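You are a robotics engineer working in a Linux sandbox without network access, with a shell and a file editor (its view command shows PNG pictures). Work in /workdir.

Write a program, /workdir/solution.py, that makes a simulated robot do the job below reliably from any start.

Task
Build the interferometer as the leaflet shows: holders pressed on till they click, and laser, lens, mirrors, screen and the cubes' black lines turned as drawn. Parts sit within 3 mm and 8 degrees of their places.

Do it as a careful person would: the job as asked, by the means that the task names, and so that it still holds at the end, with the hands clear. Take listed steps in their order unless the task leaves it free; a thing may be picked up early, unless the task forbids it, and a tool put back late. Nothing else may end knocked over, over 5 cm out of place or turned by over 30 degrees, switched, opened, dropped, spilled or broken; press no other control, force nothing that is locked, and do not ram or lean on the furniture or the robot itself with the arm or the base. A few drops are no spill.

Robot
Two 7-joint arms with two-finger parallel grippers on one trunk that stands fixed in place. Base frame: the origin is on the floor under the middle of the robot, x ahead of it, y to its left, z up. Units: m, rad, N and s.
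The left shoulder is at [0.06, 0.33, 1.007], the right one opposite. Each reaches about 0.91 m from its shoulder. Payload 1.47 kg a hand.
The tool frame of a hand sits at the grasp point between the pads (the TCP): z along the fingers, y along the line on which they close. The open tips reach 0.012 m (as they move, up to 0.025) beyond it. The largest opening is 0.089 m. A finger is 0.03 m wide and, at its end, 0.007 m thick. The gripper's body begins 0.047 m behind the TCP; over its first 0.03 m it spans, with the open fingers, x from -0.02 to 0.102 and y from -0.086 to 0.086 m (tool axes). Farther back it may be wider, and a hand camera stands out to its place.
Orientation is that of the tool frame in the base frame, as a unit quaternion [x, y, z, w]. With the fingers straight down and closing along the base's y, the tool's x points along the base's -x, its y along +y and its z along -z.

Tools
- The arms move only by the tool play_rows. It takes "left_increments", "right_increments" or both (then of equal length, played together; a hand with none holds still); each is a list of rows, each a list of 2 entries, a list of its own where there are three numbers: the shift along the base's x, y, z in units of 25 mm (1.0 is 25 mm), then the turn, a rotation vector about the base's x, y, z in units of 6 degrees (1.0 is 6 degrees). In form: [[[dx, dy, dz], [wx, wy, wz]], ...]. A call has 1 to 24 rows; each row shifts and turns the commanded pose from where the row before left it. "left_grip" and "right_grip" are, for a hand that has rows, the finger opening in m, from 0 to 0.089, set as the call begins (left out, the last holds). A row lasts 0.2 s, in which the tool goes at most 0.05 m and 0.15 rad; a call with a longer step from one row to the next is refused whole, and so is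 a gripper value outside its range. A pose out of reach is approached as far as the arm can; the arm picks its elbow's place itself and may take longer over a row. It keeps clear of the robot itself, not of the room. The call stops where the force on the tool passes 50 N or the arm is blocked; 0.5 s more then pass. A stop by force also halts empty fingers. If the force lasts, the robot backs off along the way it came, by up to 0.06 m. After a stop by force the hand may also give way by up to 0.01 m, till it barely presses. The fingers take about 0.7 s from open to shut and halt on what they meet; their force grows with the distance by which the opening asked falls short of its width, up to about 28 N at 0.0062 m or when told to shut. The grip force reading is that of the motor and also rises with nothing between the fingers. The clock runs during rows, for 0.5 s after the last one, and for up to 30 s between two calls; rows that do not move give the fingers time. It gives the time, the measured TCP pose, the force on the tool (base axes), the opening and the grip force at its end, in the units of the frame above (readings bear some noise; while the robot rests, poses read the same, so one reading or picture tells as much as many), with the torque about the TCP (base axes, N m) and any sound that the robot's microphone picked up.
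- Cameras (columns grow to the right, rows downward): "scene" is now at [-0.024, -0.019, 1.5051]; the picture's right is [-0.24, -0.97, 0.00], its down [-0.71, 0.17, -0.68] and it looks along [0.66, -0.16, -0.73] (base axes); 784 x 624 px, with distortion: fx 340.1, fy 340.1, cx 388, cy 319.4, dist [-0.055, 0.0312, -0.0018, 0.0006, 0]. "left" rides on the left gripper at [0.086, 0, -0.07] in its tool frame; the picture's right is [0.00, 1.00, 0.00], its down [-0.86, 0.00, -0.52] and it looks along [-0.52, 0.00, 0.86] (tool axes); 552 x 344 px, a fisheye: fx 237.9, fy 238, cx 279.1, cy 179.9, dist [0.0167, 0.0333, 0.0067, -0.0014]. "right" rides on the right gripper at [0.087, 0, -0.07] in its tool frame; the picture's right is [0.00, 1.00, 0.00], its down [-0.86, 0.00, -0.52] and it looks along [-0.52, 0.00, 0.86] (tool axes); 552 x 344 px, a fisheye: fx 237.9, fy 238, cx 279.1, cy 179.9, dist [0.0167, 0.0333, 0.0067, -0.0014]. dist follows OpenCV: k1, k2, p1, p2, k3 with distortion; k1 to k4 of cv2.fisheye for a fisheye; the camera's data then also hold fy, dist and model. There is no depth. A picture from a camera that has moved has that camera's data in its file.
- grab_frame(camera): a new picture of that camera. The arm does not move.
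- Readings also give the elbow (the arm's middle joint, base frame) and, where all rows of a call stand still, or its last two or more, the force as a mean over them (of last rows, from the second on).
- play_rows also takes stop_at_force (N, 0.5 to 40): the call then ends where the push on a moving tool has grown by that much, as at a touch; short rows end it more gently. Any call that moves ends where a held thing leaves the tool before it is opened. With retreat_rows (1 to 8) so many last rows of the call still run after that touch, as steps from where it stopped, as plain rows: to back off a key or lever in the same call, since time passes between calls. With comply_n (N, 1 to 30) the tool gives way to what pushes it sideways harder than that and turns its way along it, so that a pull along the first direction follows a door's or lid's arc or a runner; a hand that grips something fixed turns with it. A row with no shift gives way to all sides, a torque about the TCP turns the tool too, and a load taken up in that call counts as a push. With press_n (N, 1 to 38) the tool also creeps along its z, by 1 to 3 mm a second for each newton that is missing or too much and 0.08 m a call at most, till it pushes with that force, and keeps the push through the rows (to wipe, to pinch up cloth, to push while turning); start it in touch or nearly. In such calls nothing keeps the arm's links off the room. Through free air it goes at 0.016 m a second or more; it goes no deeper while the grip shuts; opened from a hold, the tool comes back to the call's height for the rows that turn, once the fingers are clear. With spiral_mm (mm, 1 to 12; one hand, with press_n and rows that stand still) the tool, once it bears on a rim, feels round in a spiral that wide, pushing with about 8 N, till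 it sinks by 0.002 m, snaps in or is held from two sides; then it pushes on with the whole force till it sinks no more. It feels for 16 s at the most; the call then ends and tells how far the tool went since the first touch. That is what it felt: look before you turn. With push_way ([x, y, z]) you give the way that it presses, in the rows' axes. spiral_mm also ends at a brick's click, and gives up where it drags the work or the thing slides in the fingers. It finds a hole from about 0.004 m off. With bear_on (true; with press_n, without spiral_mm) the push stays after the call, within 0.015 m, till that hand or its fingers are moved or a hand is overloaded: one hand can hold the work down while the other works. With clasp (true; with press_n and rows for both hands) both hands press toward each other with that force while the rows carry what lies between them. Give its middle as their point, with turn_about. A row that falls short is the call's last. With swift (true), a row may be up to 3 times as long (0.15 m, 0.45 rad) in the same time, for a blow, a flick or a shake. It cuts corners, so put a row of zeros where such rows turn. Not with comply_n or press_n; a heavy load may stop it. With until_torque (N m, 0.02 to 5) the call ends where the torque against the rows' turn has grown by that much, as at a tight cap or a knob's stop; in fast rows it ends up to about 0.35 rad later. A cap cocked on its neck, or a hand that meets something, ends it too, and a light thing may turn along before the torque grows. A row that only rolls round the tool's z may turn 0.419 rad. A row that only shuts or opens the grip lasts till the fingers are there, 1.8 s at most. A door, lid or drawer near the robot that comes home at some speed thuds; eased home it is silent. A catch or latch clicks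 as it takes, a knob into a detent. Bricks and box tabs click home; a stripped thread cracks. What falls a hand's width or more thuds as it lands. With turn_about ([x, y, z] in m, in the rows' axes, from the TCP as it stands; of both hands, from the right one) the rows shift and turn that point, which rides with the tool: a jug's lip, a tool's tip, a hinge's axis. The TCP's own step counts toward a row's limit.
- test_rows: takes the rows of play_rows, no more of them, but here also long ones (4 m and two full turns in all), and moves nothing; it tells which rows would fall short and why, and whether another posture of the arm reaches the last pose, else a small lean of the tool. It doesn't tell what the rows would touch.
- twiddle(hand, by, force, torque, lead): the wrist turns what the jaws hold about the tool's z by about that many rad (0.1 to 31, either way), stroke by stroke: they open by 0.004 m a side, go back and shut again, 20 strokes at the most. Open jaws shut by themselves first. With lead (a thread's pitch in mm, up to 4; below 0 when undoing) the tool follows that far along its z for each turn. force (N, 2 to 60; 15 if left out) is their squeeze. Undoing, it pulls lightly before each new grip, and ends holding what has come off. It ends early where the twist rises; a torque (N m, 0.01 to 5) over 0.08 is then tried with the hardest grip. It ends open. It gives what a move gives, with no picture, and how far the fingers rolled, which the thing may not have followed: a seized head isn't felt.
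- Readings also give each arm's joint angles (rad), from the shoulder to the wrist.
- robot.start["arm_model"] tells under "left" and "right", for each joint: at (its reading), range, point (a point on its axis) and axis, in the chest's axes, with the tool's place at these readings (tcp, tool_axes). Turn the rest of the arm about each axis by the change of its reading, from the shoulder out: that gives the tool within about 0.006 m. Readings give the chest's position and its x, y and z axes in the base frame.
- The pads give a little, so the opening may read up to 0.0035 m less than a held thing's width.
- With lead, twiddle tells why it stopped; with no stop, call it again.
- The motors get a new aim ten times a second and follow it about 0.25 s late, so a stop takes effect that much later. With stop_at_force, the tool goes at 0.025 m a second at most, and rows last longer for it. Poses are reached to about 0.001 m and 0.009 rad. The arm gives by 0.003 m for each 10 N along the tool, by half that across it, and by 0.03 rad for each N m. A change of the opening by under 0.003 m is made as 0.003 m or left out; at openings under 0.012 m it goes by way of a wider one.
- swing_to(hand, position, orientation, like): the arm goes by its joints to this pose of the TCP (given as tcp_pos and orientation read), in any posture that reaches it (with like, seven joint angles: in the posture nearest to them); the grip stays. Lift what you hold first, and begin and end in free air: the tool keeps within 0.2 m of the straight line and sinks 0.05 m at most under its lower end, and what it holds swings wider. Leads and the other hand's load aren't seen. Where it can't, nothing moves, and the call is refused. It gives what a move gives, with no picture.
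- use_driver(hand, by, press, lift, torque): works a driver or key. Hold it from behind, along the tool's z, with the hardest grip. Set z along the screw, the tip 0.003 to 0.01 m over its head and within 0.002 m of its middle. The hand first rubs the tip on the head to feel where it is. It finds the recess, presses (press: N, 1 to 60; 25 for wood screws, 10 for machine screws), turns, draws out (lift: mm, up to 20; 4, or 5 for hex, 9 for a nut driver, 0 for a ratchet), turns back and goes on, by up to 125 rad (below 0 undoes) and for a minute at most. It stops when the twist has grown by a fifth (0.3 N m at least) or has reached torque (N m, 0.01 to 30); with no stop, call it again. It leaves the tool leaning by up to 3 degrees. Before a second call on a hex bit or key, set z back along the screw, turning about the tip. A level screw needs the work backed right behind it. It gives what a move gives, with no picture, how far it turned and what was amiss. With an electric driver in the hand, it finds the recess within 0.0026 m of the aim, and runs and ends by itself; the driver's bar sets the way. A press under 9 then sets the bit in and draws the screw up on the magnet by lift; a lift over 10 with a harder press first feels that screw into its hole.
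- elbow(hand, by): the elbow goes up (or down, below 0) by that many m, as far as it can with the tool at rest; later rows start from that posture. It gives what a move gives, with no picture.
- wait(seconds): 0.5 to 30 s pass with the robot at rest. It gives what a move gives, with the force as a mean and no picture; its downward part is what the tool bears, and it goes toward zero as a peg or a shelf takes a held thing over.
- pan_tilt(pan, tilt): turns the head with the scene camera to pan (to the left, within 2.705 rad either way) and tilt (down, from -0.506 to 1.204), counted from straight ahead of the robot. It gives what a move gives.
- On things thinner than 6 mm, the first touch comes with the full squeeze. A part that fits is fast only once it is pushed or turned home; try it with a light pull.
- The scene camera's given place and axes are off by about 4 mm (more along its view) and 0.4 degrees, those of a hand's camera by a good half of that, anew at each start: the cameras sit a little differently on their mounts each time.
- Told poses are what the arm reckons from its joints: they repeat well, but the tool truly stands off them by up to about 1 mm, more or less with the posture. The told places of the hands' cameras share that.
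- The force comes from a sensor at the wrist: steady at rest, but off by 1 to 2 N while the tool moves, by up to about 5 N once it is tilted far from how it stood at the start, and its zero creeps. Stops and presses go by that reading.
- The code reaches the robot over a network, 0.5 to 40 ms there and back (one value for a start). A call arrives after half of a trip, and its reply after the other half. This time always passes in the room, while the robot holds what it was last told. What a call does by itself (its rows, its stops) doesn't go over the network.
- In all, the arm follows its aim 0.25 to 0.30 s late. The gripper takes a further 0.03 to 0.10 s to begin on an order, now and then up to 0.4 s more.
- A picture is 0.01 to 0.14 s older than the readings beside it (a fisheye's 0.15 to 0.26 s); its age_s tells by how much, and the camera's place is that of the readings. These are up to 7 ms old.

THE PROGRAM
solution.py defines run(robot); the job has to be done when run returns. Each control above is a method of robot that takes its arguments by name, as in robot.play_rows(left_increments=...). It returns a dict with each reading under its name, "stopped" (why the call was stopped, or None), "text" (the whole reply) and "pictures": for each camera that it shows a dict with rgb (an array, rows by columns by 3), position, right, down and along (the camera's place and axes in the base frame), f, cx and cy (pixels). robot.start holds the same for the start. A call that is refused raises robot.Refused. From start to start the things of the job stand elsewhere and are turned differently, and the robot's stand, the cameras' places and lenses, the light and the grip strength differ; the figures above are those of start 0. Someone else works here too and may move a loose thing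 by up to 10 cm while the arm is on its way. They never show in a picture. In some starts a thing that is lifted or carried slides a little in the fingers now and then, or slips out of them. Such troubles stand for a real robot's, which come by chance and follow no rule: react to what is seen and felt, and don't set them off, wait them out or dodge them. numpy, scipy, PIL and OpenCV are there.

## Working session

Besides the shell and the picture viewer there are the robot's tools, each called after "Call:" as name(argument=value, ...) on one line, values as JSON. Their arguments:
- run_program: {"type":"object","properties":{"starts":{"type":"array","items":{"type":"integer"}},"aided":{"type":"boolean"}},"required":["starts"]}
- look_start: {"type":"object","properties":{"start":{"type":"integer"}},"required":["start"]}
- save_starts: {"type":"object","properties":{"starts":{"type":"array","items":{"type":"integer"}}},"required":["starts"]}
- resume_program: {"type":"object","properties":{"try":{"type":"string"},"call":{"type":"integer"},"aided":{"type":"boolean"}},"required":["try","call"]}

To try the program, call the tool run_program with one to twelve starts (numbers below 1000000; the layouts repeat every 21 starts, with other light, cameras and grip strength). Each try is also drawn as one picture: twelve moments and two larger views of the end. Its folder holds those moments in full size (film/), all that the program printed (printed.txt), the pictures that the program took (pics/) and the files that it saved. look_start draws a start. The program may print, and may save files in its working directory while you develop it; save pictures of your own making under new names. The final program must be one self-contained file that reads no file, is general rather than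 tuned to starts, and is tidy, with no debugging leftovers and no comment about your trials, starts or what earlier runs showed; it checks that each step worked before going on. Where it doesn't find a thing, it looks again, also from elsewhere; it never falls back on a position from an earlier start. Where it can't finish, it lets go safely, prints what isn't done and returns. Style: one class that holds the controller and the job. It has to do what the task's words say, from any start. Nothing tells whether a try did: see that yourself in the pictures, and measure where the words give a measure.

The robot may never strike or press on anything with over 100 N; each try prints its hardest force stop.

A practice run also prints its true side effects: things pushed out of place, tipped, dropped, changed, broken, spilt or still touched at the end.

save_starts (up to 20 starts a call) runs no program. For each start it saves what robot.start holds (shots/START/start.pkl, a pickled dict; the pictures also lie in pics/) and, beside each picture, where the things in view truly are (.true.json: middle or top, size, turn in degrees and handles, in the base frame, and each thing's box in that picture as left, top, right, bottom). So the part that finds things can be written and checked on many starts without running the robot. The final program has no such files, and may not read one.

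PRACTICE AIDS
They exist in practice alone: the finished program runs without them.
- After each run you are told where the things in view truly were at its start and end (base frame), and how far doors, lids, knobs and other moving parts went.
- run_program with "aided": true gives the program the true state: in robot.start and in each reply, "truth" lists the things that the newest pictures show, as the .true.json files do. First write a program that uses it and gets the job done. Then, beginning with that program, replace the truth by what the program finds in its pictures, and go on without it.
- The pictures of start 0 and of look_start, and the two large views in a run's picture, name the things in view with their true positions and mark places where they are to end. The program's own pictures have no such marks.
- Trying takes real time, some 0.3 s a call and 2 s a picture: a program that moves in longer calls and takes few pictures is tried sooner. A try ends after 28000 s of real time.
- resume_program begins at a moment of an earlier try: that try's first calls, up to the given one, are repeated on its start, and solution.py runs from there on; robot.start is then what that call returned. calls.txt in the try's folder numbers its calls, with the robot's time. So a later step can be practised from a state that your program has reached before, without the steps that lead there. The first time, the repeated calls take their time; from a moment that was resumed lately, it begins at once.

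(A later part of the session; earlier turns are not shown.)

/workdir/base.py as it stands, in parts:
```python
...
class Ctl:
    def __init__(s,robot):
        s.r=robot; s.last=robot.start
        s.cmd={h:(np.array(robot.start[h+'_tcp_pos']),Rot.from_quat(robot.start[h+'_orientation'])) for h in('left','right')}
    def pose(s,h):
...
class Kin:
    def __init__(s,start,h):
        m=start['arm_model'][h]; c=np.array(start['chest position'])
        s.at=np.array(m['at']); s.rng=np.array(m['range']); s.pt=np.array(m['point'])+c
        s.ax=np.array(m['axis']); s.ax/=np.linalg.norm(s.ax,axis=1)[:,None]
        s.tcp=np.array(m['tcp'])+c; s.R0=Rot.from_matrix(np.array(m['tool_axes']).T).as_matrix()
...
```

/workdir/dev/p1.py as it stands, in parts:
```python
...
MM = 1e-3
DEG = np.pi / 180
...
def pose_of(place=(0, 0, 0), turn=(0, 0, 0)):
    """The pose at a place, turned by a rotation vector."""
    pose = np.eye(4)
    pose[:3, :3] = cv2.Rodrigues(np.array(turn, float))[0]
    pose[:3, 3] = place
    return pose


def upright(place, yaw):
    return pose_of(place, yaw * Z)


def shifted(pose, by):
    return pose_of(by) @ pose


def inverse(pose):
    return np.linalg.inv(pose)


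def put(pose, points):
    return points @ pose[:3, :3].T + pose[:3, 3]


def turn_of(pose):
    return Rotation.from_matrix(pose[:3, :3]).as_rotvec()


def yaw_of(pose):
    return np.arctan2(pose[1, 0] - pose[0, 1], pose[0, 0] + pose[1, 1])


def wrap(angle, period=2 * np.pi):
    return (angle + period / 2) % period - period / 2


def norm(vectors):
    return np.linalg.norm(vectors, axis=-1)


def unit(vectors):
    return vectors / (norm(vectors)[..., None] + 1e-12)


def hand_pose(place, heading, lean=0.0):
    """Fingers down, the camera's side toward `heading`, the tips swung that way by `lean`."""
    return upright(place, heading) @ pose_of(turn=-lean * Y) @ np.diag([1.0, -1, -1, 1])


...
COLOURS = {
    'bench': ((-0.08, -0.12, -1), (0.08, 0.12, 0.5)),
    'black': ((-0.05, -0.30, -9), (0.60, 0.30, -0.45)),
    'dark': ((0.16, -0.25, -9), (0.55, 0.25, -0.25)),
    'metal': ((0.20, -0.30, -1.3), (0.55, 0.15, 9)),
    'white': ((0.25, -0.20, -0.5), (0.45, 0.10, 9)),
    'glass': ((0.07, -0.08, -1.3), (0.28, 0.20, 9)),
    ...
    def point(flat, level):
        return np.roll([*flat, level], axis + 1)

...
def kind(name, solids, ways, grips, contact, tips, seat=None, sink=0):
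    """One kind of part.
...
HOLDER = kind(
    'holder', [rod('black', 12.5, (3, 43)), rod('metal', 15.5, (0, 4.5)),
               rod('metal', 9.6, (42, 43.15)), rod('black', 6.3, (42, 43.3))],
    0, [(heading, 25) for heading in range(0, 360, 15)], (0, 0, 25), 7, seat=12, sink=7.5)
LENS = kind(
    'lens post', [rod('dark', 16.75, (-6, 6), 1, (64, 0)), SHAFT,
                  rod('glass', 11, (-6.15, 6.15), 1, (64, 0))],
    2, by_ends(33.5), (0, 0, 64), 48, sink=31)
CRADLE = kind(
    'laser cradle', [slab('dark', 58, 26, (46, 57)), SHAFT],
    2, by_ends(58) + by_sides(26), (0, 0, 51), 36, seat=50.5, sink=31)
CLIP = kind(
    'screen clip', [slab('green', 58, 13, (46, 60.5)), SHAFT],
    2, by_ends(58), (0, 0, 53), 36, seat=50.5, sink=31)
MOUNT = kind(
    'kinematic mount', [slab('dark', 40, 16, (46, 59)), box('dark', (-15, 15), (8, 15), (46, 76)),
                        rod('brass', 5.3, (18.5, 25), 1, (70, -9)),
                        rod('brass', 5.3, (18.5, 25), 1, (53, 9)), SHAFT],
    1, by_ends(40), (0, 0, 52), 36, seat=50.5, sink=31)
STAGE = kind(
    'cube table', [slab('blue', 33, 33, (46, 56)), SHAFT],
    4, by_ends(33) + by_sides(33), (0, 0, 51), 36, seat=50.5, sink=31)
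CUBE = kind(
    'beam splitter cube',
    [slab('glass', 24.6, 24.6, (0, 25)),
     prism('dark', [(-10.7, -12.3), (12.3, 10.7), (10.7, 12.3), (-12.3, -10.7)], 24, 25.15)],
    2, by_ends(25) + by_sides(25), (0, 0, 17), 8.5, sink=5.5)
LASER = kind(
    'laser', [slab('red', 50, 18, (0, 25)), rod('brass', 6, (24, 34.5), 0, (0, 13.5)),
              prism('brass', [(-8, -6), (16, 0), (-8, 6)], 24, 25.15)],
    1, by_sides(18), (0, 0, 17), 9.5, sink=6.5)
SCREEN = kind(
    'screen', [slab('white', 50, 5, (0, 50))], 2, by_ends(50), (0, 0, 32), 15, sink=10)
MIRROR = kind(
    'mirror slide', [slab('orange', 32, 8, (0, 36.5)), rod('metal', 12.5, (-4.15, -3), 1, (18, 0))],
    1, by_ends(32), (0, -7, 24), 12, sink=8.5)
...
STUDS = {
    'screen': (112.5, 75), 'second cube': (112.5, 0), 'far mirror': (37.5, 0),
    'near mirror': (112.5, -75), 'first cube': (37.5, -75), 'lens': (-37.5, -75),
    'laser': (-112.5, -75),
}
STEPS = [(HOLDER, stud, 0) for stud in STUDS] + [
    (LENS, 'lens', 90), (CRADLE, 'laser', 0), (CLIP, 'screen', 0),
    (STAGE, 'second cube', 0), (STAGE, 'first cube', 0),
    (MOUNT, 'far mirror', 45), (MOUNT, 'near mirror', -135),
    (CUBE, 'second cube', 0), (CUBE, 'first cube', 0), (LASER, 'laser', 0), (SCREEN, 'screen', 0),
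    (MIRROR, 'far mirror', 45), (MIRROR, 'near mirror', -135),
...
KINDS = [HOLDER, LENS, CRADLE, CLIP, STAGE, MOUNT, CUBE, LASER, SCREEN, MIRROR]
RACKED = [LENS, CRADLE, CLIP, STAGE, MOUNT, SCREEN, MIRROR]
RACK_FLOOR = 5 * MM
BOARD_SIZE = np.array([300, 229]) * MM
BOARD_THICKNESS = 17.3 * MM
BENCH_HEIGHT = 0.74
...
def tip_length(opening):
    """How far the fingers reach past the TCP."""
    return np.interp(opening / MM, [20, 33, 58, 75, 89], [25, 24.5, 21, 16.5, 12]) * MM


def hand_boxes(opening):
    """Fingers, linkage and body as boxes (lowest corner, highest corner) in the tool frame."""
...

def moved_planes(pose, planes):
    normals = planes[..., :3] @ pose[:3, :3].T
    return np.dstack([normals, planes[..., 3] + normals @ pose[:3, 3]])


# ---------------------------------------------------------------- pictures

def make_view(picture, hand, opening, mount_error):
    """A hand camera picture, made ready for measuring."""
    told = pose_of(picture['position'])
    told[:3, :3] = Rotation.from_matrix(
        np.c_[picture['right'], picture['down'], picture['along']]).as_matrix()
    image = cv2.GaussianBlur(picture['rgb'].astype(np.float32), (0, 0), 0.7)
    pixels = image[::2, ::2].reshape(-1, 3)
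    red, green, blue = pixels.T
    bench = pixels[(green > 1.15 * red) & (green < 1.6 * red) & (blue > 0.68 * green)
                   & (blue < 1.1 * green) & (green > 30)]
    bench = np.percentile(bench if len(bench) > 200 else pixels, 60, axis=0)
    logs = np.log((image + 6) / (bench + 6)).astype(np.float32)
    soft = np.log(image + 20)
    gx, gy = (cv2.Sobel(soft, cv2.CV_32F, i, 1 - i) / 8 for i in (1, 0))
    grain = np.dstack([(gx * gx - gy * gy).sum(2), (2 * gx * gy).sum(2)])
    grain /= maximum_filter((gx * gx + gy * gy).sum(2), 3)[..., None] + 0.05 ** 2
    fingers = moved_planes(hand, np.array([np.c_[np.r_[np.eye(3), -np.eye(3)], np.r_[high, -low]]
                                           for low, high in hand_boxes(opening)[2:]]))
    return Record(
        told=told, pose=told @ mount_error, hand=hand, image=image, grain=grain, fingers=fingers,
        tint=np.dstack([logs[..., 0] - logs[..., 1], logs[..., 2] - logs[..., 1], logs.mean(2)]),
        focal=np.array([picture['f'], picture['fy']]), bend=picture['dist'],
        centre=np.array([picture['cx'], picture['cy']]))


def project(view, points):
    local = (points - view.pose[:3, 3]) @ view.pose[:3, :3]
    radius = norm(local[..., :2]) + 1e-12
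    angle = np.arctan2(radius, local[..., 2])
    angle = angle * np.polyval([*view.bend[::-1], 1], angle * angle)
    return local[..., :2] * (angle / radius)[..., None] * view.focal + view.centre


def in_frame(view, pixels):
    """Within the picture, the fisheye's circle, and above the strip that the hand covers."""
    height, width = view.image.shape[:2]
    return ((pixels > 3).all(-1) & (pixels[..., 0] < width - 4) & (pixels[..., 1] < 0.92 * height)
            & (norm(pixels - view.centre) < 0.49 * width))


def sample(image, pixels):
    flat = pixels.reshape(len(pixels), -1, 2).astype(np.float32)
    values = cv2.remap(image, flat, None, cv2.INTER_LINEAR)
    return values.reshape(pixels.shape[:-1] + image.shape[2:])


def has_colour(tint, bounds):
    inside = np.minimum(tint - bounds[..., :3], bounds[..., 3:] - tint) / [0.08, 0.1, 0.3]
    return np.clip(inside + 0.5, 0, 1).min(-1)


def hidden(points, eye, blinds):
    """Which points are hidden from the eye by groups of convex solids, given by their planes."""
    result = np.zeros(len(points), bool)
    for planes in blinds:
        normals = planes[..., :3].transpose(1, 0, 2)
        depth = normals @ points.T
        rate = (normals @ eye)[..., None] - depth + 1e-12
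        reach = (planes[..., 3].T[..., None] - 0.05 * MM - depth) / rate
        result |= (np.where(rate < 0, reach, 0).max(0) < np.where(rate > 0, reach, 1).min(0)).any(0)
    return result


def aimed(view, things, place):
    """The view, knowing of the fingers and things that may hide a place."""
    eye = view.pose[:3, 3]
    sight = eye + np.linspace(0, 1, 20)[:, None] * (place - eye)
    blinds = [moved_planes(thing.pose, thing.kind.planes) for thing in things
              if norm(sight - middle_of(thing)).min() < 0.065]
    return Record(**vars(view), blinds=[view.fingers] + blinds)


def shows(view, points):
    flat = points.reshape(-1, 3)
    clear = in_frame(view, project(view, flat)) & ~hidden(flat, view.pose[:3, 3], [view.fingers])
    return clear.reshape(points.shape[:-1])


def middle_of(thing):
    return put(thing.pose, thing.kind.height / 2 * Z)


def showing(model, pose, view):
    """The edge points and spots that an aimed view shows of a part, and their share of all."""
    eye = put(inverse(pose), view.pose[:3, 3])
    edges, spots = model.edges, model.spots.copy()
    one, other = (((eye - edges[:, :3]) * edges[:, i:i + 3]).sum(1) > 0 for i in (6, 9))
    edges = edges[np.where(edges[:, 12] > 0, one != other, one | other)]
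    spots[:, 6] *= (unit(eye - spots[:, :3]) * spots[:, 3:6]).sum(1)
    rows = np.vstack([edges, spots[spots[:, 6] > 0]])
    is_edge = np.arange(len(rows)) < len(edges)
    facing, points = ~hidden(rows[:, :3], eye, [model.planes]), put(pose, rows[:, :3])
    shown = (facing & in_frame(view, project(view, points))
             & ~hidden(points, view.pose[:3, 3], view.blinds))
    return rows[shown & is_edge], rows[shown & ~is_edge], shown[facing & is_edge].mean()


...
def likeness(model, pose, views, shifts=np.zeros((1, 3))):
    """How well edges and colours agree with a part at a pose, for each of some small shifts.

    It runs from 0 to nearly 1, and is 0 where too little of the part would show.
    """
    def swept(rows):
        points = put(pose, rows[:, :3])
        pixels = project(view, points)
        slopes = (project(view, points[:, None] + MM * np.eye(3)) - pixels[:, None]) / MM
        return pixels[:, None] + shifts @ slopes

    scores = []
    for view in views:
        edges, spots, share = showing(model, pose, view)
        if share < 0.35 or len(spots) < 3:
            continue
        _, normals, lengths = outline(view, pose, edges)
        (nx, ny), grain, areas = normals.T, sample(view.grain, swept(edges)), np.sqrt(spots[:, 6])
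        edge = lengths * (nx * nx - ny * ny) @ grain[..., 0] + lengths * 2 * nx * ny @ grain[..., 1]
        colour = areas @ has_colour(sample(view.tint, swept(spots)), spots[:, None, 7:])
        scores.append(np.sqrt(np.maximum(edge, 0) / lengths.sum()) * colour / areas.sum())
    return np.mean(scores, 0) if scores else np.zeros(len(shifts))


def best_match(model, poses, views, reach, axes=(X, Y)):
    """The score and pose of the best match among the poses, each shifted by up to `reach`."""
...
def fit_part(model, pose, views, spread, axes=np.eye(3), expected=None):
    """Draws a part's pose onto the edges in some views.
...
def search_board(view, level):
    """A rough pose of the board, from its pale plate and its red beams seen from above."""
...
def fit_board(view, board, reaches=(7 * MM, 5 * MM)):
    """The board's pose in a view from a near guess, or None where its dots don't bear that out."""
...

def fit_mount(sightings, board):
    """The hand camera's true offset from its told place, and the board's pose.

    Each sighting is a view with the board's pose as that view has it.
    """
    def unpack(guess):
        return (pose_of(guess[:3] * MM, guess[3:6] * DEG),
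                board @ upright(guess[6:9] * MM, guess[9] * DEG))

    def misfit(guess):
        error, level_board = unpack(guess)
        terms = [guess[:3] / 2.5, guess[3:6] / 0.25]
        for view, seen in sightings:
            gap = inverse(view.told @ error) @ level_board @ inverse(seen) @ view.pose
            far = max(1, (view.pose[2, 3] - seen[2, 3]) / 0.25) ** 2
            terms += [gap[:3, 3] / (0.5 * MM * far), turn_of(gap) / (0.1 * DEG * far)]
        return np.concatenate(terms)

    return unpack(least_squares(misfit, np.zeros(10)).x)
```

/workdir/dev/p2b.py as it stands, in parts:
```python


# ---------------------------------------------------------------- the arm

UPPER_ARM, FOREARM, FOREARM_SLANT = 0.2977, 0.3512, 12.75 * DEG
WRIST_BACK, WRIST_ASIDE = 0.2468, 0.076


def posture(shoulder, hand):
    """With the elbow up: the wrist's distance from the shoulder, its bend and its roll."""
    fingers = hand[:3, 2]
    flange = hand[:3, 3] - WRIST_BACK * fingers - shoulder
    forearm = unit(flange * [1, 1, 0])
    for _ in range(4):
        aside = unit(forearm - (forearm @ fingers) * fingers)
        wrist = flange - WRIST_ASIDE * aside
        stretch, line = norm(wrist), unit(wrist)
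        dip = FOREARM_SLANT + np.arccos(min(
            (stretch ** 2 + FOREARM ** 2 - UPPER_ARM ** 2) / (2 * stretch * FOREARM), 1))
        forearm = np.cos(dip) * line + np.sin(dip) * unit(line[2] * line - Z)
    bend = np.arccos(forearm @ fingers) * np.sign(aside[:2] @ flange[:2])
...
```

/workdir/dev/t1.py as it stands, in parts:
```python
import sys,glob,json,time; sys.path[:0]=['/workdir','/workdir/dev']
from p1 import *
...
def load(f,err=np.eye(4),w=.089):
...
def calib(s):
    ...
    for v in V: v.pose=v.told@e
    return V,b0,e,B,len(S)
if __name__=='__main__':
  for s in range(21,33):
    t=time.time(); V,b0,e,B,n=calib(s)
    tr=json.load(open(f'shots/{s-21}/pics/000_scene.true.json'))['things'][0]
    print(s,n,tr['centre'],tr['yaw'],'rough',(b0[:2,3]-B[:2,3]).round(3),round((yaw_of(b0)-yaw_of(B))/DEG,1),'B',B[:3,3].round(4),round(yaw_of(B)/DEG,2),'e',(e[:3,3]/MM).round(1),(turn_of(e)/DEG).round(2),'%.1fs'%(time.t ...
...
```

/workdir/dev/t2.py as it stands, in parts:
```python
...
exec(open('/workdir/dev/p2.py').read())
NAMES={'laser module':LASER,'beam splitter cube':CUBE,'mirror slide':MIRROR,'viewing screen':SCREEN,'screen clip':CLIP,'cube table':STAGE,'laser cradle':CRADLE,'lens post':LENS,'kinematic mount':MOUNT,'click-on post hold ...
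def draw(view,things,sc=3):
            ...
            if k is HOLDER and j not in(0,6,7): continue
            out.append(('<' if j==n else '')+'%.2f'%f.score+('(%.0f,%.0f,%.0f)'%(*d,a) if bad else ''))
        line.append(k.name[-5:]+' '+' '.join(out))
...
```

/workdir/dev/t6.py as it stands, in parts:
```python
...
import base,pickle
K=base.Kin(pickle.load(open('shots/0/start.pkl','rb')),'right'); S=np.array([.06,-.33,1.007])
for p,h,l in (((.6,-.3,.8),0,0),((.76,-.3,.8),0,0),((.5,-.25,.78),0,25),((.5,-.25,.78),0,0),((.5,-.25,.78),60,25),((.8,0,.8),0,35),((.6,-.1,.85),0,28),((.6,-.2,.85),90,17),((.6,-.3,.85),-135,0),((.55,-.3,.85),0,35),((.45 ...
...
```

```bash
cd /workdir && python3 - <<'E'
s=open('dev/p1.py').read()
s=s.replace("'white': ((0.25, -0.20, -0.5), (0.45, 0.10, 9)),","'white': ((0.22, -0.20, -0.5), (0.45, 0.22, 9)),")
s=s.replace('''def aimed(view, things, place):
    """The view, knowing of the fingers and things that may hide a place."""''','''def aimed(view, things, place, level=0.0):
    """The view, knowing what may hide a place: fingers, things, and all that is below a level."""''')
s=s.replace("blinds=[view.fingers] + blinds)","blinds=[view.fingers, np.array([[[0, 0, 1, level]]])] + blinds)")
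s=s.replace("np.where(rate > 0, reach, 1).min(0)).any(0)","np.where(rate > 0, reach, 1).min(0)).any(0)")
s=s.replace("""    return rows[shown & is_edge], rows[shown & ~is_edge], shown[facing & is_edge].mean()""","""    return rows[shown & is_edge], rows[shown & ~is_edge], shown[facing & is_edge].mean()""")
s=s.replace("if share < 0.35 or","if share < 0.25 or")
s=s.replace('''def wrap(''','''def heading_of(hand):
    return np.arctan2(hand[0, 1], -hand[1, 1])


def wrap(''')
open('dev/p1.py','w').write(s)
E
cat > dev/p2.py <<'E'


# ---------------------------------------------------------------- things on the table

STANDING = (6, 6, 0.5, 0.3, 0.3, 8)
WORKSPACE = np.stack(np.broadcast_arrays(
    np.arange(0.38, 1.06, 3 * MM)[:, None], np.arange(-0.85, 0.35, 3 * MM), 0.0), -1)


def colour_map(views, bounds, level):
    """How well the views agree on a colour, over the workspace at a level."""
    points = WORKSPACE + level * Z
    total, count = np.zeros((2,) + points.shape[:-1])
    for view in views:
        pixels = project(view, points)
        clear = sample(view.open, pixels)
        total += clear * has_colour(sample(view.tint, pixels), bounds)
        count += clear
    return total / np.maximum(count, min(len(views), 2))


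def large_patches(mask):
    """The places of the workspace that lie in large connected patches of a mask."""
    _, labels, stats, _ = cv2.connectedComponentsWithStats(np.uint8(mask))
    return np.float32(WORKSPACE[(labels > 0) & (stats[labels, cv2.CC_STAT_AREA] > 600)][:, :2])


def bench_outline(views, level):
    top = colour_map(views, np.ravel(COLOURS['bench']), level)
    return cv2.convexHull(large_patches(cv2.blur(top, (3, 3)) > 0.5))


def leaflet_points(views, board, level):
    """Points on the leaflet, which leans back from the long white edge behind the board."""
    behind = put(inverse(board), WORKSPACE)[..., 1] > BOARD_SIZE[1] / 2 + 0.03
    paper = large_patches(behind & (colour_map(views, np.ravel(COLOURS['white']), level) > 0.5))
    if not len(paper):
        return np.zeros((0, 3))
    corners = cv2.approxPolyDP(cv2.convexHull(paper), 0.006, True)[:, 0]
    sides, back = np.roll(corners, -1, 0) - corners, board[:3, 1]
    front = np.argmax(np.abs(sides @ board[:2, 0]) - 2 * (corners + sides / 2) @ back[:2])
    edge = corners[front] + np.linspace(-0.08, 1.08, 50)[:, None] * sides[front]
    rise = np.arange(0, 0.3, 0.01)[:, None, None] * (Z + 0.25 * back)
    return (np.c_[edge, np.full(len(edge), level)] + rise).reshape(-1, 3)


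def colour_peaks(views, bounds, level):
    """Places on a level where a patch of a colour shows, the clearest first."""
    match = cv2.GaussianBlur(colour_map(views, bounds, level), (0, 0), 1.3)
    peaks = match > np.maximum(0.3, 0.6 * maximum_filter(match, 7))
    places, kept = WORKSPACE[peaks][np.argsort(-match[peaks])] + level * Z, []
    while len(places):
        kept.append(places[0])
        places = places[norm(places - places[0]) > 0.018]
    return kept


def spun(pose, angles):
    return [pose @ upright((0, 0, 0), angle * DEG) for angle in angles]


def locate(model, pose, views, things, reach, swing, spread=STANDING):
    """The score and pose of the best match within `reach` and `swing` degrees of a pose."""
    rim = pose[2, 3] + model.sink if model in RACKED else 0.0
    views = [aimed(view, things, put(pose, model.contact), rim) for view in views]
    swing = min(swing, 180 / model.ways) if model.ways else 0
    score, pose = best_match(model, spun(pose, np.arange(-swing, swing + 1, 10)), views, reach)
    if score < 0.2:
        return score, pose
    pose = best_match(model, spun(pose, (-5, -2.5, 0, 2.5, 5)), views, 2 * MM)[1]
    pose = fit_part(model, pose, views, spread)
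    return likeness(model, pose, views)[0], pose


def search_parts(model, views, floor, things, allowed):
    """What looks like a kind of part standing on a floor at allowed places, the best first."""
    def free(place, others):
        return allowed(place) and all(
            norm((place - other.pose[:3, 3])[:2]) > 0.028 for other in others)

    def hindrance(view):
        around = project(view, peak + 0.025 * np.array([0 * X, X, Y, -X, -Y]))
        return norm(view.pose[:3, 3] - peak) / (sample(view.open, around).mean() ** 2 + 0.01)

    found = []
    for peak in colour_peaks(views, model.colour, floor + model.contact[2]):
        if free(peak, things):
            best = sorted(views, key=hindrance)[:3]
            score, pose = locate(model, upright((*peak[:2], floor), 0), best, things, 0.014, 180)
            found.append(Record(kind=model, pose=pose, score=score, stud=None))
    kept = []
    for part in sorted(found, key=lambda part: -part.score):
        if part.score > LIKE and free(part.pose[:3, 3], things + kept):
            kept.append(part)
    return kept


def points_of(things):
    return np.vstack([np.zeros((0, 3))] + [put(t.pose, t.kind.edges[:, :3]) for t in things])
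E
python3 - <<'E'
s=open('/workdir/dev/p1.py').read()
a=s.index("def shows("); b=s.index("def middle_of")
s=s[:a]+s[b:]
a=s.index("    fingers = moved_planes(hand"); b=s.index("def project(")
s=s[:a]+'''    boxes = hand_boxes(opening)[2:]
    view = Record(
        told=told, pose=told @ mount_error, hand=hand, image=image, grain=grain,
        tint=np.dstack([logs[..., 0] - logs[..., 1], logs[..., 2] - logs[..., 1], logs.mean(2)]),
        focal=np.array([picture['f'], picture['fy']]), bend=picture['dist'],
        centre=np.array([picture['cx'], picture['cy']]),
        fingers=moved_planes(hand, np.array(
            [np.c_[np.r_[np.eye(3), -np.eye(3)], np.r_[high, -low]] for low, high in boxes])))
    rows, columns = np.indices(image.shape[:2])
    view.open = np.float32(in_frame(view, np.dstack([columns, rows])))
    for corners in boxes:
        pixels = project(view, put(hand, corners_of(corners)))
        cv2.fillConvexPoly(view.open, cv2.convexHull(np.int32(pixels)), 0)
    return view


'''+s[b:]
s=s.replace('''def moved_planes(''','''def corners_of(bounds):
    return np.stack(np.meshgrid(*bounds.T), -1).reshape(-1, 3)


def moved_planes(''')
s=s.replace('''def has_colour(tint, bounds):
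    inside = np.minimum(tint - bounds[..., :3], bounds[..., 3:] - tint) / [0.08, 0.1, 0.3]
    return np.clip(inside + 0.5, 0, 1).min(-1)''','''def has_colour(tint, bounds):
    bounds, inside = np.float32(bounds), 0.5
    for i, softness in enumerate((0.08, 0.1, 0.3)):
        margin = np.minimum(tint[..., i] - bounds[..., i], bounds[..., i + 3] - tint[..., i])
        inside = np.minimum(inside, margin / softness)
    return np.maximum(inside + 0.5, 0)''')
s=s.replace('''# ---------------------------------------------------------------- pictures
''','''# ---------------------------------------------------------------- pictures

LIKE = 0.27  # the least likeness at which a part counts as seen

''')
s=s.replace('''def fit_mount(sightings, board):
    """The hand camera's true offset from its told place, and the board's pose.

    Each sighting is a view with the board's pose as that view has it.
    """''','''def fit_mount(sightings, board, felt_height=None):
    """The hand camera's true offset from its told place, and the board's pose.

    Each sighting is a view with the board's pose as that view has it.
    """''')
s=s.replace('''        for view, seen in sightings:
            gap''','''        if felt_height is not None:
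            terms.append([(level_board[2, 3] - felt_height) / (0.3 * MM)])
        for view, seen in sightings:
            gap''')
open('/workdir/dev/p1.py','w').write(s)
E
cat >> dev/p2b.py <<'E'


def strain(shoulder, hand):
    """How awkward a pose is for the arm: 0 is easy, infinite is out of the question."""
    stretch, bend, roll = posture(shoulder, hand)
    if stretch > 0.640 or bend < 10 * DEG or abs(roll) > 160 * DEG:
        return np.inf
    return (max(0, stretch - 0.620) / 0.01 + max(0, 28 - bend / DEG) / 6
            + (abs(roll) / np.pi) ** 2)


def clearance(hand, opening, points):
    """The least gap between the hand and some points, as it comes straight down to a pose."""
    points = points[(norm(points - hand[:3, 3]) < 0.2) & (points[:, 2] > hand[2, 3] - 0.045)]
    boxes = hand_boxes(opening)
    local = put(inverse(hand), np.vstack([points - drop * Z for drop in (0, 0.012, 0.03)]))
    local = local[(np.abs(local[:, 1]) < 0.1) & (np.abs(local[:, 0] - 0.035) < 0.095)]
    beyond = np.abs(local[:, None] - boxes.mean(1)) - (boxes[:, 1] - boxes[:, 0]) / 2
    return norm(np.maximum(beyond, 0)).min(initial=1.0)


def grasp(model, heading, width, lean):
    """The hand's pose in a part's frame, with the pads on its contact point."""
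    hand = hand_pose(model.contact, heading, lean)
    past = (model.contact[2] - model.tips - 15 * MM * abs(np.sin(lean))) / np.cos(lean)
    return hand @ pose_of((past - tip_length(width)) * Z)


def rows_between(start, goal, stride, straight_ahead):
    """Rows from one pose to another, turning about z the way that the wrist allows."""
    spin = wrap(heading_of(goal) - straight_ahead) - wrap(heading_of(start) - straight_ahead)
    first, last = (Rotation.from_matrix(pose[:3, :3]) for pose in (start, goal))
    tilt = (Rotation.from_rotvec(-spin * Z) * last * first.inv()).as_rotvec()
    shift = goal[:3, 3] - start[:3, 3]
    count = int(np.ceil(max(norm(shift) / stride, np.hypot(spin, norm(tilt)) / 0.13, 1e-6)))
    shares = np.linspace(0, 1, count + 1)[:, None]
    path = Rotation.from_rotvec(shares * spin * Z) * Rotation.from_rotvec(shares * tilt)
    turns = (path[1:] * path[:-1].inv()).as_rotvec() / (6 * DEG)
    return [[(shift / count / 0.025).tolist(), turn.tolist()] for turn in turns]
E
cat > dev/p3.py <<'E'


# ---------------------------------------------------------------- the job

REST = [[0.0, 0.0, 0.0], [0.0, 0.0, 0.0]]
PLAY = 14 * MM  # how much wider than a part the fingers open
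CAMERA = np.array([0.087, 0, -0.07])


class Builder:
    """Drives the robot and builds the interferometer. A step that fails raises RuntimeError."""

    def __init__(self, robot):
        self.robot = robot
        self.reading = robot.start
        self.shoulder = np.add(robot.start['arm_model']['right']['point'][1],
                               robot.start['chest position'])
        self.aim = self.hand()
        self.tare = np.zeros(3)
        self.mount_error = np.eye(4)
        self.board = self.bench = self.bench_level = self.leaflet = None
        self.parts = []
        self.held = self.grip = None

    # ------------------------------------------------------------ moving

    def hand(self, side='right'):
        turn = Rotation.from_quat(self.reading[side + '_orientation']).as_rotvec()
        return pose_of(self.reading[side + '_tcp_pos'], turn)

    def force(self):
        return np.array(self.reading['right_force']) - self.tare

    def bearing(self, place):
        return np.arctan2(*(place - self.shoulder)[1::-1])

    def move(self, *goals, stride=0.04, opening=None, touch=None, rests=1):
        """Takes the hand through some poses. Tells whether it got there without a stop."""
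        rows = []
        for goal in goals:
            ahead = self.bearing((self.aim[:3, 3] + goal[:3, 3]) / 2)
            rows += rows_between(self.aim, goal, stride, ahead) + [REST]
            self.aim = goal
        rows = rows[:-1] + [REST] * rests
        options = {} if opening is None else {'right_grip': float(min(opening, 0.089))}
        if touch:
            options['stop_at_force'] = touch
        for first in range(0, len(rows), 24):
            self.reading = self.robot.play_rows(right_increments=rows[first:first + 24], **options)
            if self.reading['stopped']:
                self.aim = self.hand()
                return False
        return True

    def go(self, *goals, **how):
        """A move through free air, which has to arrive."""
        if not self.move(*goals, **how):
            raise RuntimeError(self.reading['stopped'])
        self.tare = np.array(self.reading['right_force'])
        error = inverse(self.aim) @ self.hand()
        self.aim = self.aim @ pose_of(error[:3, 3] / 2, turn_of(error) / 2)

    def go_exactly(self, goal, **how):
        for _ in range(3):
            self.go(goal, **how)
            error = inverse(goal) @ self.hand()
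            if norm(error[:3, 3]) < 0.8 * MM and norm(turn_of(error)) < 0.45 * DEG:
                return

    def set_fingers(self, opening):
        self.reading = self.robot.play_rows(
            right_increments=[REST] * 3, right_grip=float(min(opening, 0.089)))

    def others(self, part=None):
        return [other for other in self.parts if other is not part and other is not self.held]

    def headroom(self, part=None):
        """The height over which nothing stands."""
        return points_of(self.others(part))[:, 2].max(initial=self.bench_level + 0.085) + 0.015

    def raised(self, hand, lowest):
        """A pose over the hand's at which something, now at the height `lowest`, clears all."""
        return shifted(hand, max(0, self.headroom() - lowest) * Z)

    def travel(self, goal, **how):
        """Up, across and down to a pose, with the fingers and what they hold above all things."""
        def clear(hand):
            points = put(hand, corners_of(hand_boxes(0.03)[2]))
            if self.held:
                points = np.vstack([points, put(hand @ self.grip, self.held.kind.edges[:, :3])])
            return self.raised(hand, points[:, 2].min())

        stops = [pose for pose, end in ((clear(self.aim), self.aim), (clear(goal), goal))
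                 if pose[2, 3] > end[2, 3] + MM]
        self.go(*stops, goal, **how)

    # ------------------------------------------------------------ looking

    def look(self):
        picture = self.robot.grab_frame(camera='right')['pictures']['right']
        return make_view(picture, self.hand(), self.reading['right_width'], self.mount_error)

    def look_at(self, place, distance=0.27, swing=0.0):
        """A view of a place from above, with the hand turned by `swing` from straight ahead."""
        hands = []
        for lean in np.arange(10, 46, 5) * DEG:
            hand = hand_pose(place, self.bearing(place) + swing, lean)
            hands.append(hand @ pose_of(-CAMERA - distance * unit(np.array([-0.3, 0, 0.95]))))
        costs = [min(strain(self.shoulder, hand), 99) + 0.05 * i for i, hand in enumerate(hands)]
        self.travel(hands[np.argmin(costs)], opening=0.089, rests=3)
        return self.look()

    def on_board(self, x, y, z=0.0):
        return put(self.board, np.array([x, y, z]))

    def track_board(self, view):
        """Takes the board's pose, and so that of all that stands on it, from a view."""
        board = fit_board(view, self.board)
        if board is None:
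            raise RuntimeError('the board is not where it was')
        self.set_board(board)

    def set_board(self, board):
        for part in self.parts:
            if part.stud:
                part.pose = board @ inverse(self.board) @ part.pose
        self.board = board

    def find_board(self):
        """Finds the board from high above. Gives the view that shows it."""
        for y in (-0.27, -0.1, -0.42):
            hand = hand_pose((0.66, y, 1.05), 0, 20 * DEG)
            if self.board is None:
                self.reading = self.robot.swing_to(
                    hand='right', position=hand[:3, 3].tolist(), like=[0, 0, 0, 1.6, 0, 1.3, 0],
                    orientation=Rotation.from_matrix(hand[:3, :3]).as_quat().tolist())
                self.aim = self.hand()
                self.go(hand, rests=2)
            else:
                self.travel(hand, rests=3)
            view = self.look()
            rough = search_board(view, (self.bench_level or BENCH_HEIGHT) + BOARD_THICKNESS)
            board = fit_board(view, rough, (9 * MM, 7 * MM, 5 * MM))
            if board is not None:
                self.set_board(upright(board[:3, 3], yaw_of(board)))
                self.bench_level = self.bench_level or board[2, 3] - BOARD_THICKNESS
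                return view
        raise RuntimeError('the board was not found')

    def calibrate(self):
        """Measures how the camera sits on the hand, by the board's dots and a touch of its top."""
        views = [self.find_board()]
        for swing in (-100, 100, 0):
            hand = hand_pose(self.on_board(0, -0.05, 0.16), yaw_of(self.board) + (90 + swing) * DEG)
            self.go(hand, rests=3)
            views.append(self.look())
        sightings = [(view, fit_board(view, self.board)) for view in views]
        sightings = [(view, board) for view, board in sightings if board is not None]
        self.board = fit_mount(sightings, self.board)[1]
        top = shifted(hand, (self.board[2, 3] + tip_length(0.02) - hand[2, 3]) * Z)
        self.go(shifted(top, 0.008 * Z), opening=0.02)
        missed = self.move(shifted(top, -0.008 * Z), stride=0.002, touch=3)
        felt = None if missed else self.hand()[2, 3] - tip_length(0.02)
        self.mount_error, self.board = fit_mount(sightings, self.board, felt)
        self.bench_level = self.board[2, 3] - BOARD_THICKNESS
        for view in views:
            view.pose = view.told @ self.mount_error
        return views

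    def is_table(self, place):
        """Whether a place lies on the table's top and beside the board."""
        inside = cv2.pointPolygonTest(self.bench, tuple(map(float, place[:2])), True) > 0.008
        return inside and (np.abs(put(inverse(self.board), place)[:2]) > BOARD_SIZE / 2).any()

    def search(self, model, views, near=None):
        """Adds what the views show of a kind's missing parts, maybe only near some places."""
        def allowed(place):
            return self.is_table(place) and (not near or norm((near - place)[:, :2]).min() < 0.13)

        missing = (sum(step[0] is model for step in STEPS)
                   - sum(part.kind is model for part in self.parts))
        if missing:
            floor = self.bench_level + (RACK_FLOOR if model in RACKED else 0)
            found = search_parts(model, views, floor, self.parts, allowed)[:missing]
            self.parts += found

    def survey(self, views=(), swing=0.0):
        """Looks over the table around the board for all parts that aren't known."""
        views = list(views) + [
            self.look_at(self.on_board(x, y), swing=swing)
            for x, y in ((-0.25, 0.02), (-0.03, -0.15), (0.28, -0.08), (0.24, 0.1))]
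        if self.bench is None:
            self.bench = bench_outline(views, self.bench_level)
            self.leaflet = leaflet_points(views, self.board, self.bench_level)
        for model in KINDS:
            mirrors = [p.pose[:3, 3] for p in self.parts if p.kind is MIRROR and not p.stud]
            self.search(model, views, mirrors if model is SCREEN else None)

    # ------------------------------------------------------------ planning

    def stack(self, stud):
        """What stands on a stud, from the holder up."""
        return sorted((p for p in self.parts if p.stud == stud), key=lambda p: p.pose[2, 3])

    def drawn(self, stud, turn):
        """The pose that the leaflet gives to the next part on a stud."""
        height = sum(part.kind.seat for part in self.stack(stud))
        return self.board @ upright((*np.multiply(STUDS[stud], MM), height), turn * DEG)

    def plan(self, part, stud, turn):
        """The best way to take a part so that it can be put on a stud, or None."""
        model, below = part.kind, self.stack(stud)
        around = np.vstack([self.leaflet, points_of(
            [other for other in self.others(part) if other.stud != stud])])
        rim = np.linspace(-1, 1, 61)[:, None, None] * np.array([X, X, Y, Y]) + [Y, -Y, X, -X]
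        edge = put(self.board, rim.reshape(-1, 3) * [*BOARD_SIZE / 2, 0])

        def cost(pose, hand, width, own):
            hand = pose @ hand
            effort = max(strain(self.shoulder, h) for h in (hand, self.raised(hand, pose[2, 3])))
            if effort == np.inf or clearance(hand, width, own) < 0.8 * MM:
                return np.inf
            gap = min(clearance(hand, width + PLAY, around),
                      clearance(hand, width + PLAY, edge) + 4 * MM)
            return np.inf if gap < 2 * MM else effort + (max(0, 12 * MM - gap) / (4 * MM)) ** 2

        count = model.ways or 12
        spins = np.arange(count) * 360 / count
        goals = spun(self.drawn(stud, turn), spins)
        start, best = upright(part.pose[:3, 3], yaw_of(part.pose)), Record(cost=np.inf)
        for lean in np.arange(0, 46, 2.5) * DEG:
            for heading, width in model.grips:
                hand, total = grasp(model, heading, width, lean), lean / (8 * DEG)
                if total < best.cost:
                    total += cost(start, hand, width, np.zeros((0, 3)))
                for spin, goal in zip(spins, goals):
                    if total < best.cost:
                        whole = total + cost(goal, hand, width, points_of(below[1:]))
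                        if whole < best.cost:
                            best = Record(cost=whole, hand=hand, width=width, turn=turn + spin)
        return best if best.cost < np.inf else None

    # ------------------------------------------------------------ handling

    def above(self, part, hand, width):
        """The pose over a grasp in which the fingers just clear the part."""
        tips = put(hand, corners_of(hand_boxes(width)[2]))[:, 2].min()
        return shifted(hand, (part.pose[2, 3] + part.kind.height + 0.018 - tips) * Z)

    def approach(self, part, stud, turn):
        """Brings the open hand over a part and measures it there. Gives the plan for it."""
        for _ in range(4):
            plan = self.plan(part, stud, turn)
            if plan is None:
                raise RuntimeError('there is no way to take it')
            start = upright(part.pose[:3, 3], yaw_of(part.pose))
            self.travel(self.above(part, start @ plan.hand, plan.width),
                        opening=plan.width + PLAY, rests=3)
            view = self.look()
            spread = (6, 6, 0.5, 2, 0.5, 8) if part.kind is MOUNT else STANDING
            guesses = spun(start, (0, 180) if part.kind is MIRROR else (0,))
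            score, pose = max((locate(part.kind, guess, [view], self.others(part), 0.008, 10, spread)
                               for guess in guesses), key=lambda match: match[0])
            if score < LIKE:
                raise RuntimeError('it is not where it was')
            part.pose = pose if part.kind.ways else upright(pose[:3, 3], yaw_of(start))
            change = inverse(start) @ part.pose
            if norm(change[:3, 3]) < 4 * MM and abs(yaw_of(change)) < 6 * DEG:
                return plan
        raise RuntimeError('it keeps moving')

    def take(self, part, plan):
        """Grips a part that lies under the open hand, and draws it up."""
        middle = put(part.pose, part.kind.contact)
        hand = upright(middle, yaw_of(part.pose)) @ pose_of(-part.kind.contact) @ plan.hand
        self.go_exactly(shifted(self.above(part, hand, plan.width), -0.012 * Z))
        if not self.move(hand, stride=0.005, touch=6):
            raise RuntimeError('the fingers met something')
        self.go_exactly(hand)
        before = self.hand()
        self.set_fingers(plan.width - 0.01)
        if abs(self.reading['right_width'] - plan.width + 0.5 * MM) > 2.5 * MM:
            raise RuntimeError('the grip is not as wide as the part')
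        self.held, self.grip = part, inverse(before) @ part.pose
        self.grip = shifted(self.grip, -put(self.grip, part.kind.contact)[1] * Y)
        part.stud = None
        self.go(shifted(hand, (part.kind.sink + 0.002) * Z), stride=0.008)

    def measure_grip(self, view):
        """Measures how the held part sits between the fingers."""
        model, expected = self.held.kind, view.hand @ self.grip
        axes, views = view.hand[:3, :3], [aimed(view, [], expected[:3, 3])]
        pivot = pose_of(put(expected, model.contact))
        poses = [pivot @ pose_of(turn=angle * DEG * axes[:, 1]) @ inverse(pivot) @ expected
                 for angle in range(-12, 13, 3)]
        slid = best_match(model, poses, views, 0.008, axes.T[::2])[1]
        slid = fit_part(model, slid, views, (4, 0.3, 4, 0.3, 5, 1), axes)
        kept = fit_part(model, expected, views, (0.7, 0.3, 0.7, 0.3, 0.7, 1), axes)
        scores = [likeness(model, pose, views)[0] for pose in (kept, slid)]
        if max(scores) < LIKE:
            raise RuntimeError('it does not sit in the fingers as it should')
        self.grip = inverse(view.hand) @ (slid if scores[1] > scores[0] + 0.04 else kept)

    def press(self, home, limit, click):
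        """Lowers the held part to where the hand is at `home`, and presses it there.

        The arm gives under load and would push outward, so each step leans toward the shoulder
        and follows the sideways force.
        """
        down = -Z - 0.3 * unit((home[:3, 3] - self.shoulder) * [1, 1, 0])
        for _ in range(30):
            force, short = self.force(), self.hand()[2, 3] - home[2, 3]
            if 'snap' in self.reading['text'] or (not click and short < 2 * MM and force[2] > 6):
                return
            if force[2] > limit or short < -0.015:
                break
            if force[2] < 2 and short > 3 * MM:
                self.move(shifted(self.aim, -(short + MM) * Z), stride=0.004, touch=4)
            else:
                step = (5 * MM if force[2] < 25 else 3 * MM) * down
                self.move(shifted(self.aim, step + 0.15 * MM * force * [1, 1, 0]), stride=0.003)
        raise RuntimeError('it does not go home')

    def ease(self):
        """Takes the push off the hand, which stays where it is."""
        for _ in range(3):
            if norm(self.force()) > 3:
                self.move(self.hand(), stride=0.006)

    def fit(self, stud, plan):
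        """Carries the held part over a stud, seats it there and lets go."""
        part, model = self.held, self.held.kind

        def seat():
            goal, below = self.drawn(stud, plan.turn), self.stack(stud)
            if len(below) < 2:
                return goal
            post = below[-1]
            return upright(put(post.pose, post.kind.seat * Z), yaw_of(goal) + post.askew)

        def hand_for(pose, height):
            level = upright(pose[:3, 3] + height * Z, yaw_of(pose))
            return level @ inverse(self.grip)

        self.travel(hand_for(seat(), model.sink + 0.022), stride=0.03, rests=3)
        view = self.look()
        self.track_board(view)
        self.measure_grip(view)
        self.go_exactly(hand_for(seat(), model.sink + 0.004), stride=0.01)
        self.press(hand_for(seat(), 0), 43 if model is HOLDER else 18, model is HOLDER)
        self.ease()
        goal = self.drawn(stud, plan.turn)
        twist = wrap(yaw_of(goal) - yaw_of(seat()))
        if abs(twist) > 1.5 * DEG:
            axis = pose_of(goal[:3, 3])
            self.move(axis @ upright((0, 0, 0), twist) @ inverse(axis) @ self.aim)
        self.set_fingers(plan.width + PLAY)
        self.held, part.pose = None, goal
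        self.aim = self.hand()
        self.go(self.above(part, self.aim, plan.width), stride=0.012, rests=3)

    def check(self, part, stud, turn):
        """Measures a part that was put on a stud, and books it there if it sits as drawn."""
        view = self.look()
        self.track_board(view)
        goal = self.drawn(stud, turn)
        score, part.pose = locate(part.kind, goal, [view], self.others(part), 0.004, 10,
                                  (0.7, 0.7, 3, 0.5, 0.5, 8))
        error = inverse(goal) @ part.pose
        part.askew = yaw_of(error) if part.kind.ways else 0.0
        if score < LIKE or norm(error[:3, 3]) > 2.5 * MM or abs(part.askew) > 5 * DEG:
            raise RuntimeError('it does not sit as drawn')
        part.stud = stud

    def build(self, model, stud, turn):
        """One entry of the leaflet."""
        loose = [part for part in self.parts if part.kind is model and not part.stud]
        plans = [(self.plan(part, stud, turn), part) for part in loose]
        part = max((part for plan, part in plans if plan),
                   key=lambda part: norm(part.pose[:2, 3] - self.shoulder[:2]))
        plan = self.approach(part, stud, turn)
        self.take(part, plan)
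        self.fit(stud, plan)
        self.check(part, stud, plan.turn)

    def run(self):
        parked = hand_pose((0.36, 0.42, 1.1), np.pi)
        self.reading = self.robot.play_rows(
            left_increments=rows_between(self.hand('left'), parked, 0.04, np.pi))
        self.survey(self.calibrate())
        for model, stud, turn in STEPS:
            self.build(model, stud, turn)
        self.look_at(self.on_board(0, -0.02), 0.33)


def run(robot):
    Builder(robot).run()
E
sed -i 's/^KINDS = .*/KINDS = [STAGE, CLIP, LASER, MIRROR, CUBE, CRADLE, MOUNT, HOLDER, LENS, SCREEN]/' dev/p1.py
cat dev/p1.py dev/p2.py dev/p2b.py dev/p3.py > dev/core.py
cat > dev/t7.py <<'E'
import sys,glob,json,time,pickle; sys.path[:0]=['/workdir','/workdir/dev']
from core import *
from t1 import load
import t1
t1.make_view=make_view
NAMES={'laser module':LASER,'beam splitter cube':CUBE,'mirror slide':MIRROR,'viewing screen':SCREEN,'screen clip':CLIP,'cube table':STAGE,'laser cradle':CRADLE,'lens post':LENS,'kinematic mount':MOUNT,'click-on post holder':HOLDER}
if __name__=='__main__':
  for s in map(int,sys.argv[1:]):
    V,b0,e,B,n=t1.calib(s); t0=time.time()
    b=Builder(Record(start=pickle.load(open('shots/0/start.pkl','rb')))); b.board=B; b.bench_level=B[2,3]-BOARD_THICKNESS
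    b.bench=bench_outline(V,b.bench_level); b.leaflet=leaflet_points(V,B,b.bench_level)
    for model in KINDS:
        mirrors=[p.pose[:3,3] for p in b.parts if p.kind is MIRROR]
        b.search(model,V,mirrors if model is SCREEN else None)
    tr=[t for t in json.load(open(f'shots/{s-21}/pics/000_scene.true.json'))['things'] if t['name'] in NAMES]
    out=[]
    for f in b.parts:
        k=f.kind;p=f.pose
        if k is HOLDER: continue
        t=min([t for t in tr if NAMES[t['name']] is k],key=lambda t:norm(p[:2,3]-t['centre'][:2]))
        d=(put(p,np.array({MOUNT.name:(0,8.5,0),LASER.name:(5,0,0)}.get(k.name,(0,0,0)))*MM)[:2]-t['centre'][:2])/MM; a=wrap(yaw_of(p)/DEG-t['yaw'],360/max(k.ways,1))
        if norm(d)>2.5 or abs(a)>2.5: out.append(k.name+'(%.0f,%.0f,%.0f)'%(*d,a))
    print(s,len(b.parts),'%.0fs'%(time.time()-t0),'min score %.2f'%min(p.score for p in b.parts),out,put(inverse(B),b.leaflet[[0,49]]).round(3)[:,:2].tolist(),flush=True)
    pickle.dump(dict(board=B,level=b.bench_level,bench=b.bench,leaflet=b.leaflet,parts=[(p.kind.name,p.pose) for p in b.parts]),open(f'v/lay{s}.pkl','wb'))
E
export OMP_NUM_THREADS=1 OPENBLAS_NUM_THREADS=1; (python3 dev/t7.py 21 22 23 24 25 26 > v/o1.txt 2>&1 &  python3 dev/t7.py 27 28 29 30 31 32 > v/o2.txt 2>&1; wait); cat v/o1.txt v/o2.txt
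```

```text
21 20 52s min score 0.43 [] [[-0.125, 0.256], [0.208, 0.219]]
22 20 45s min score 0.43 [] [[-0.202, 0.203], [0.123, 0.256]]
23 20 53s min score 0.39 ['mirror slide(-1,1,-3)', 'mirror slide(-0,1,-4)', 'screen(-1,2,1)'] [[-0.171, 0.305], [0.202, 0.202]]
24 20 44s min score 0.39 [] [[-0.196, 0.173], [0.174, 0.211]]
25 20 54s min score 0.38 ['mirror slide(0,-0,-3)'] [[-0.161, 0.227], [0.219, 0.182]]
26 20 47s min score 0.40 [] [[-0.192, 0.209], [0.218, 0.194]]
27 20 40s min score 0.40 [] [[-0.199, 0.231], [0.14, 0.152]]
28 20 46s min score 0.37 [] [[-0.344, 0.161], [0.125, 0.189]]
29 20 40s min score 0.36 [] [[-0.167, 0.212], [0.219, 0.192]]
30 20 42s min score 0.37 ['mirror slide(-1,0,-5)'] [[-0.203, 0.226], [0.207, 0.234]]
31 20 51s min score 0.37 [] [[-0.231, 0.178], [0.228, 0.174]]
32 20 43s min score 0.42 [] [[-0.3, 0.146], [0.174, 0.247]]
```

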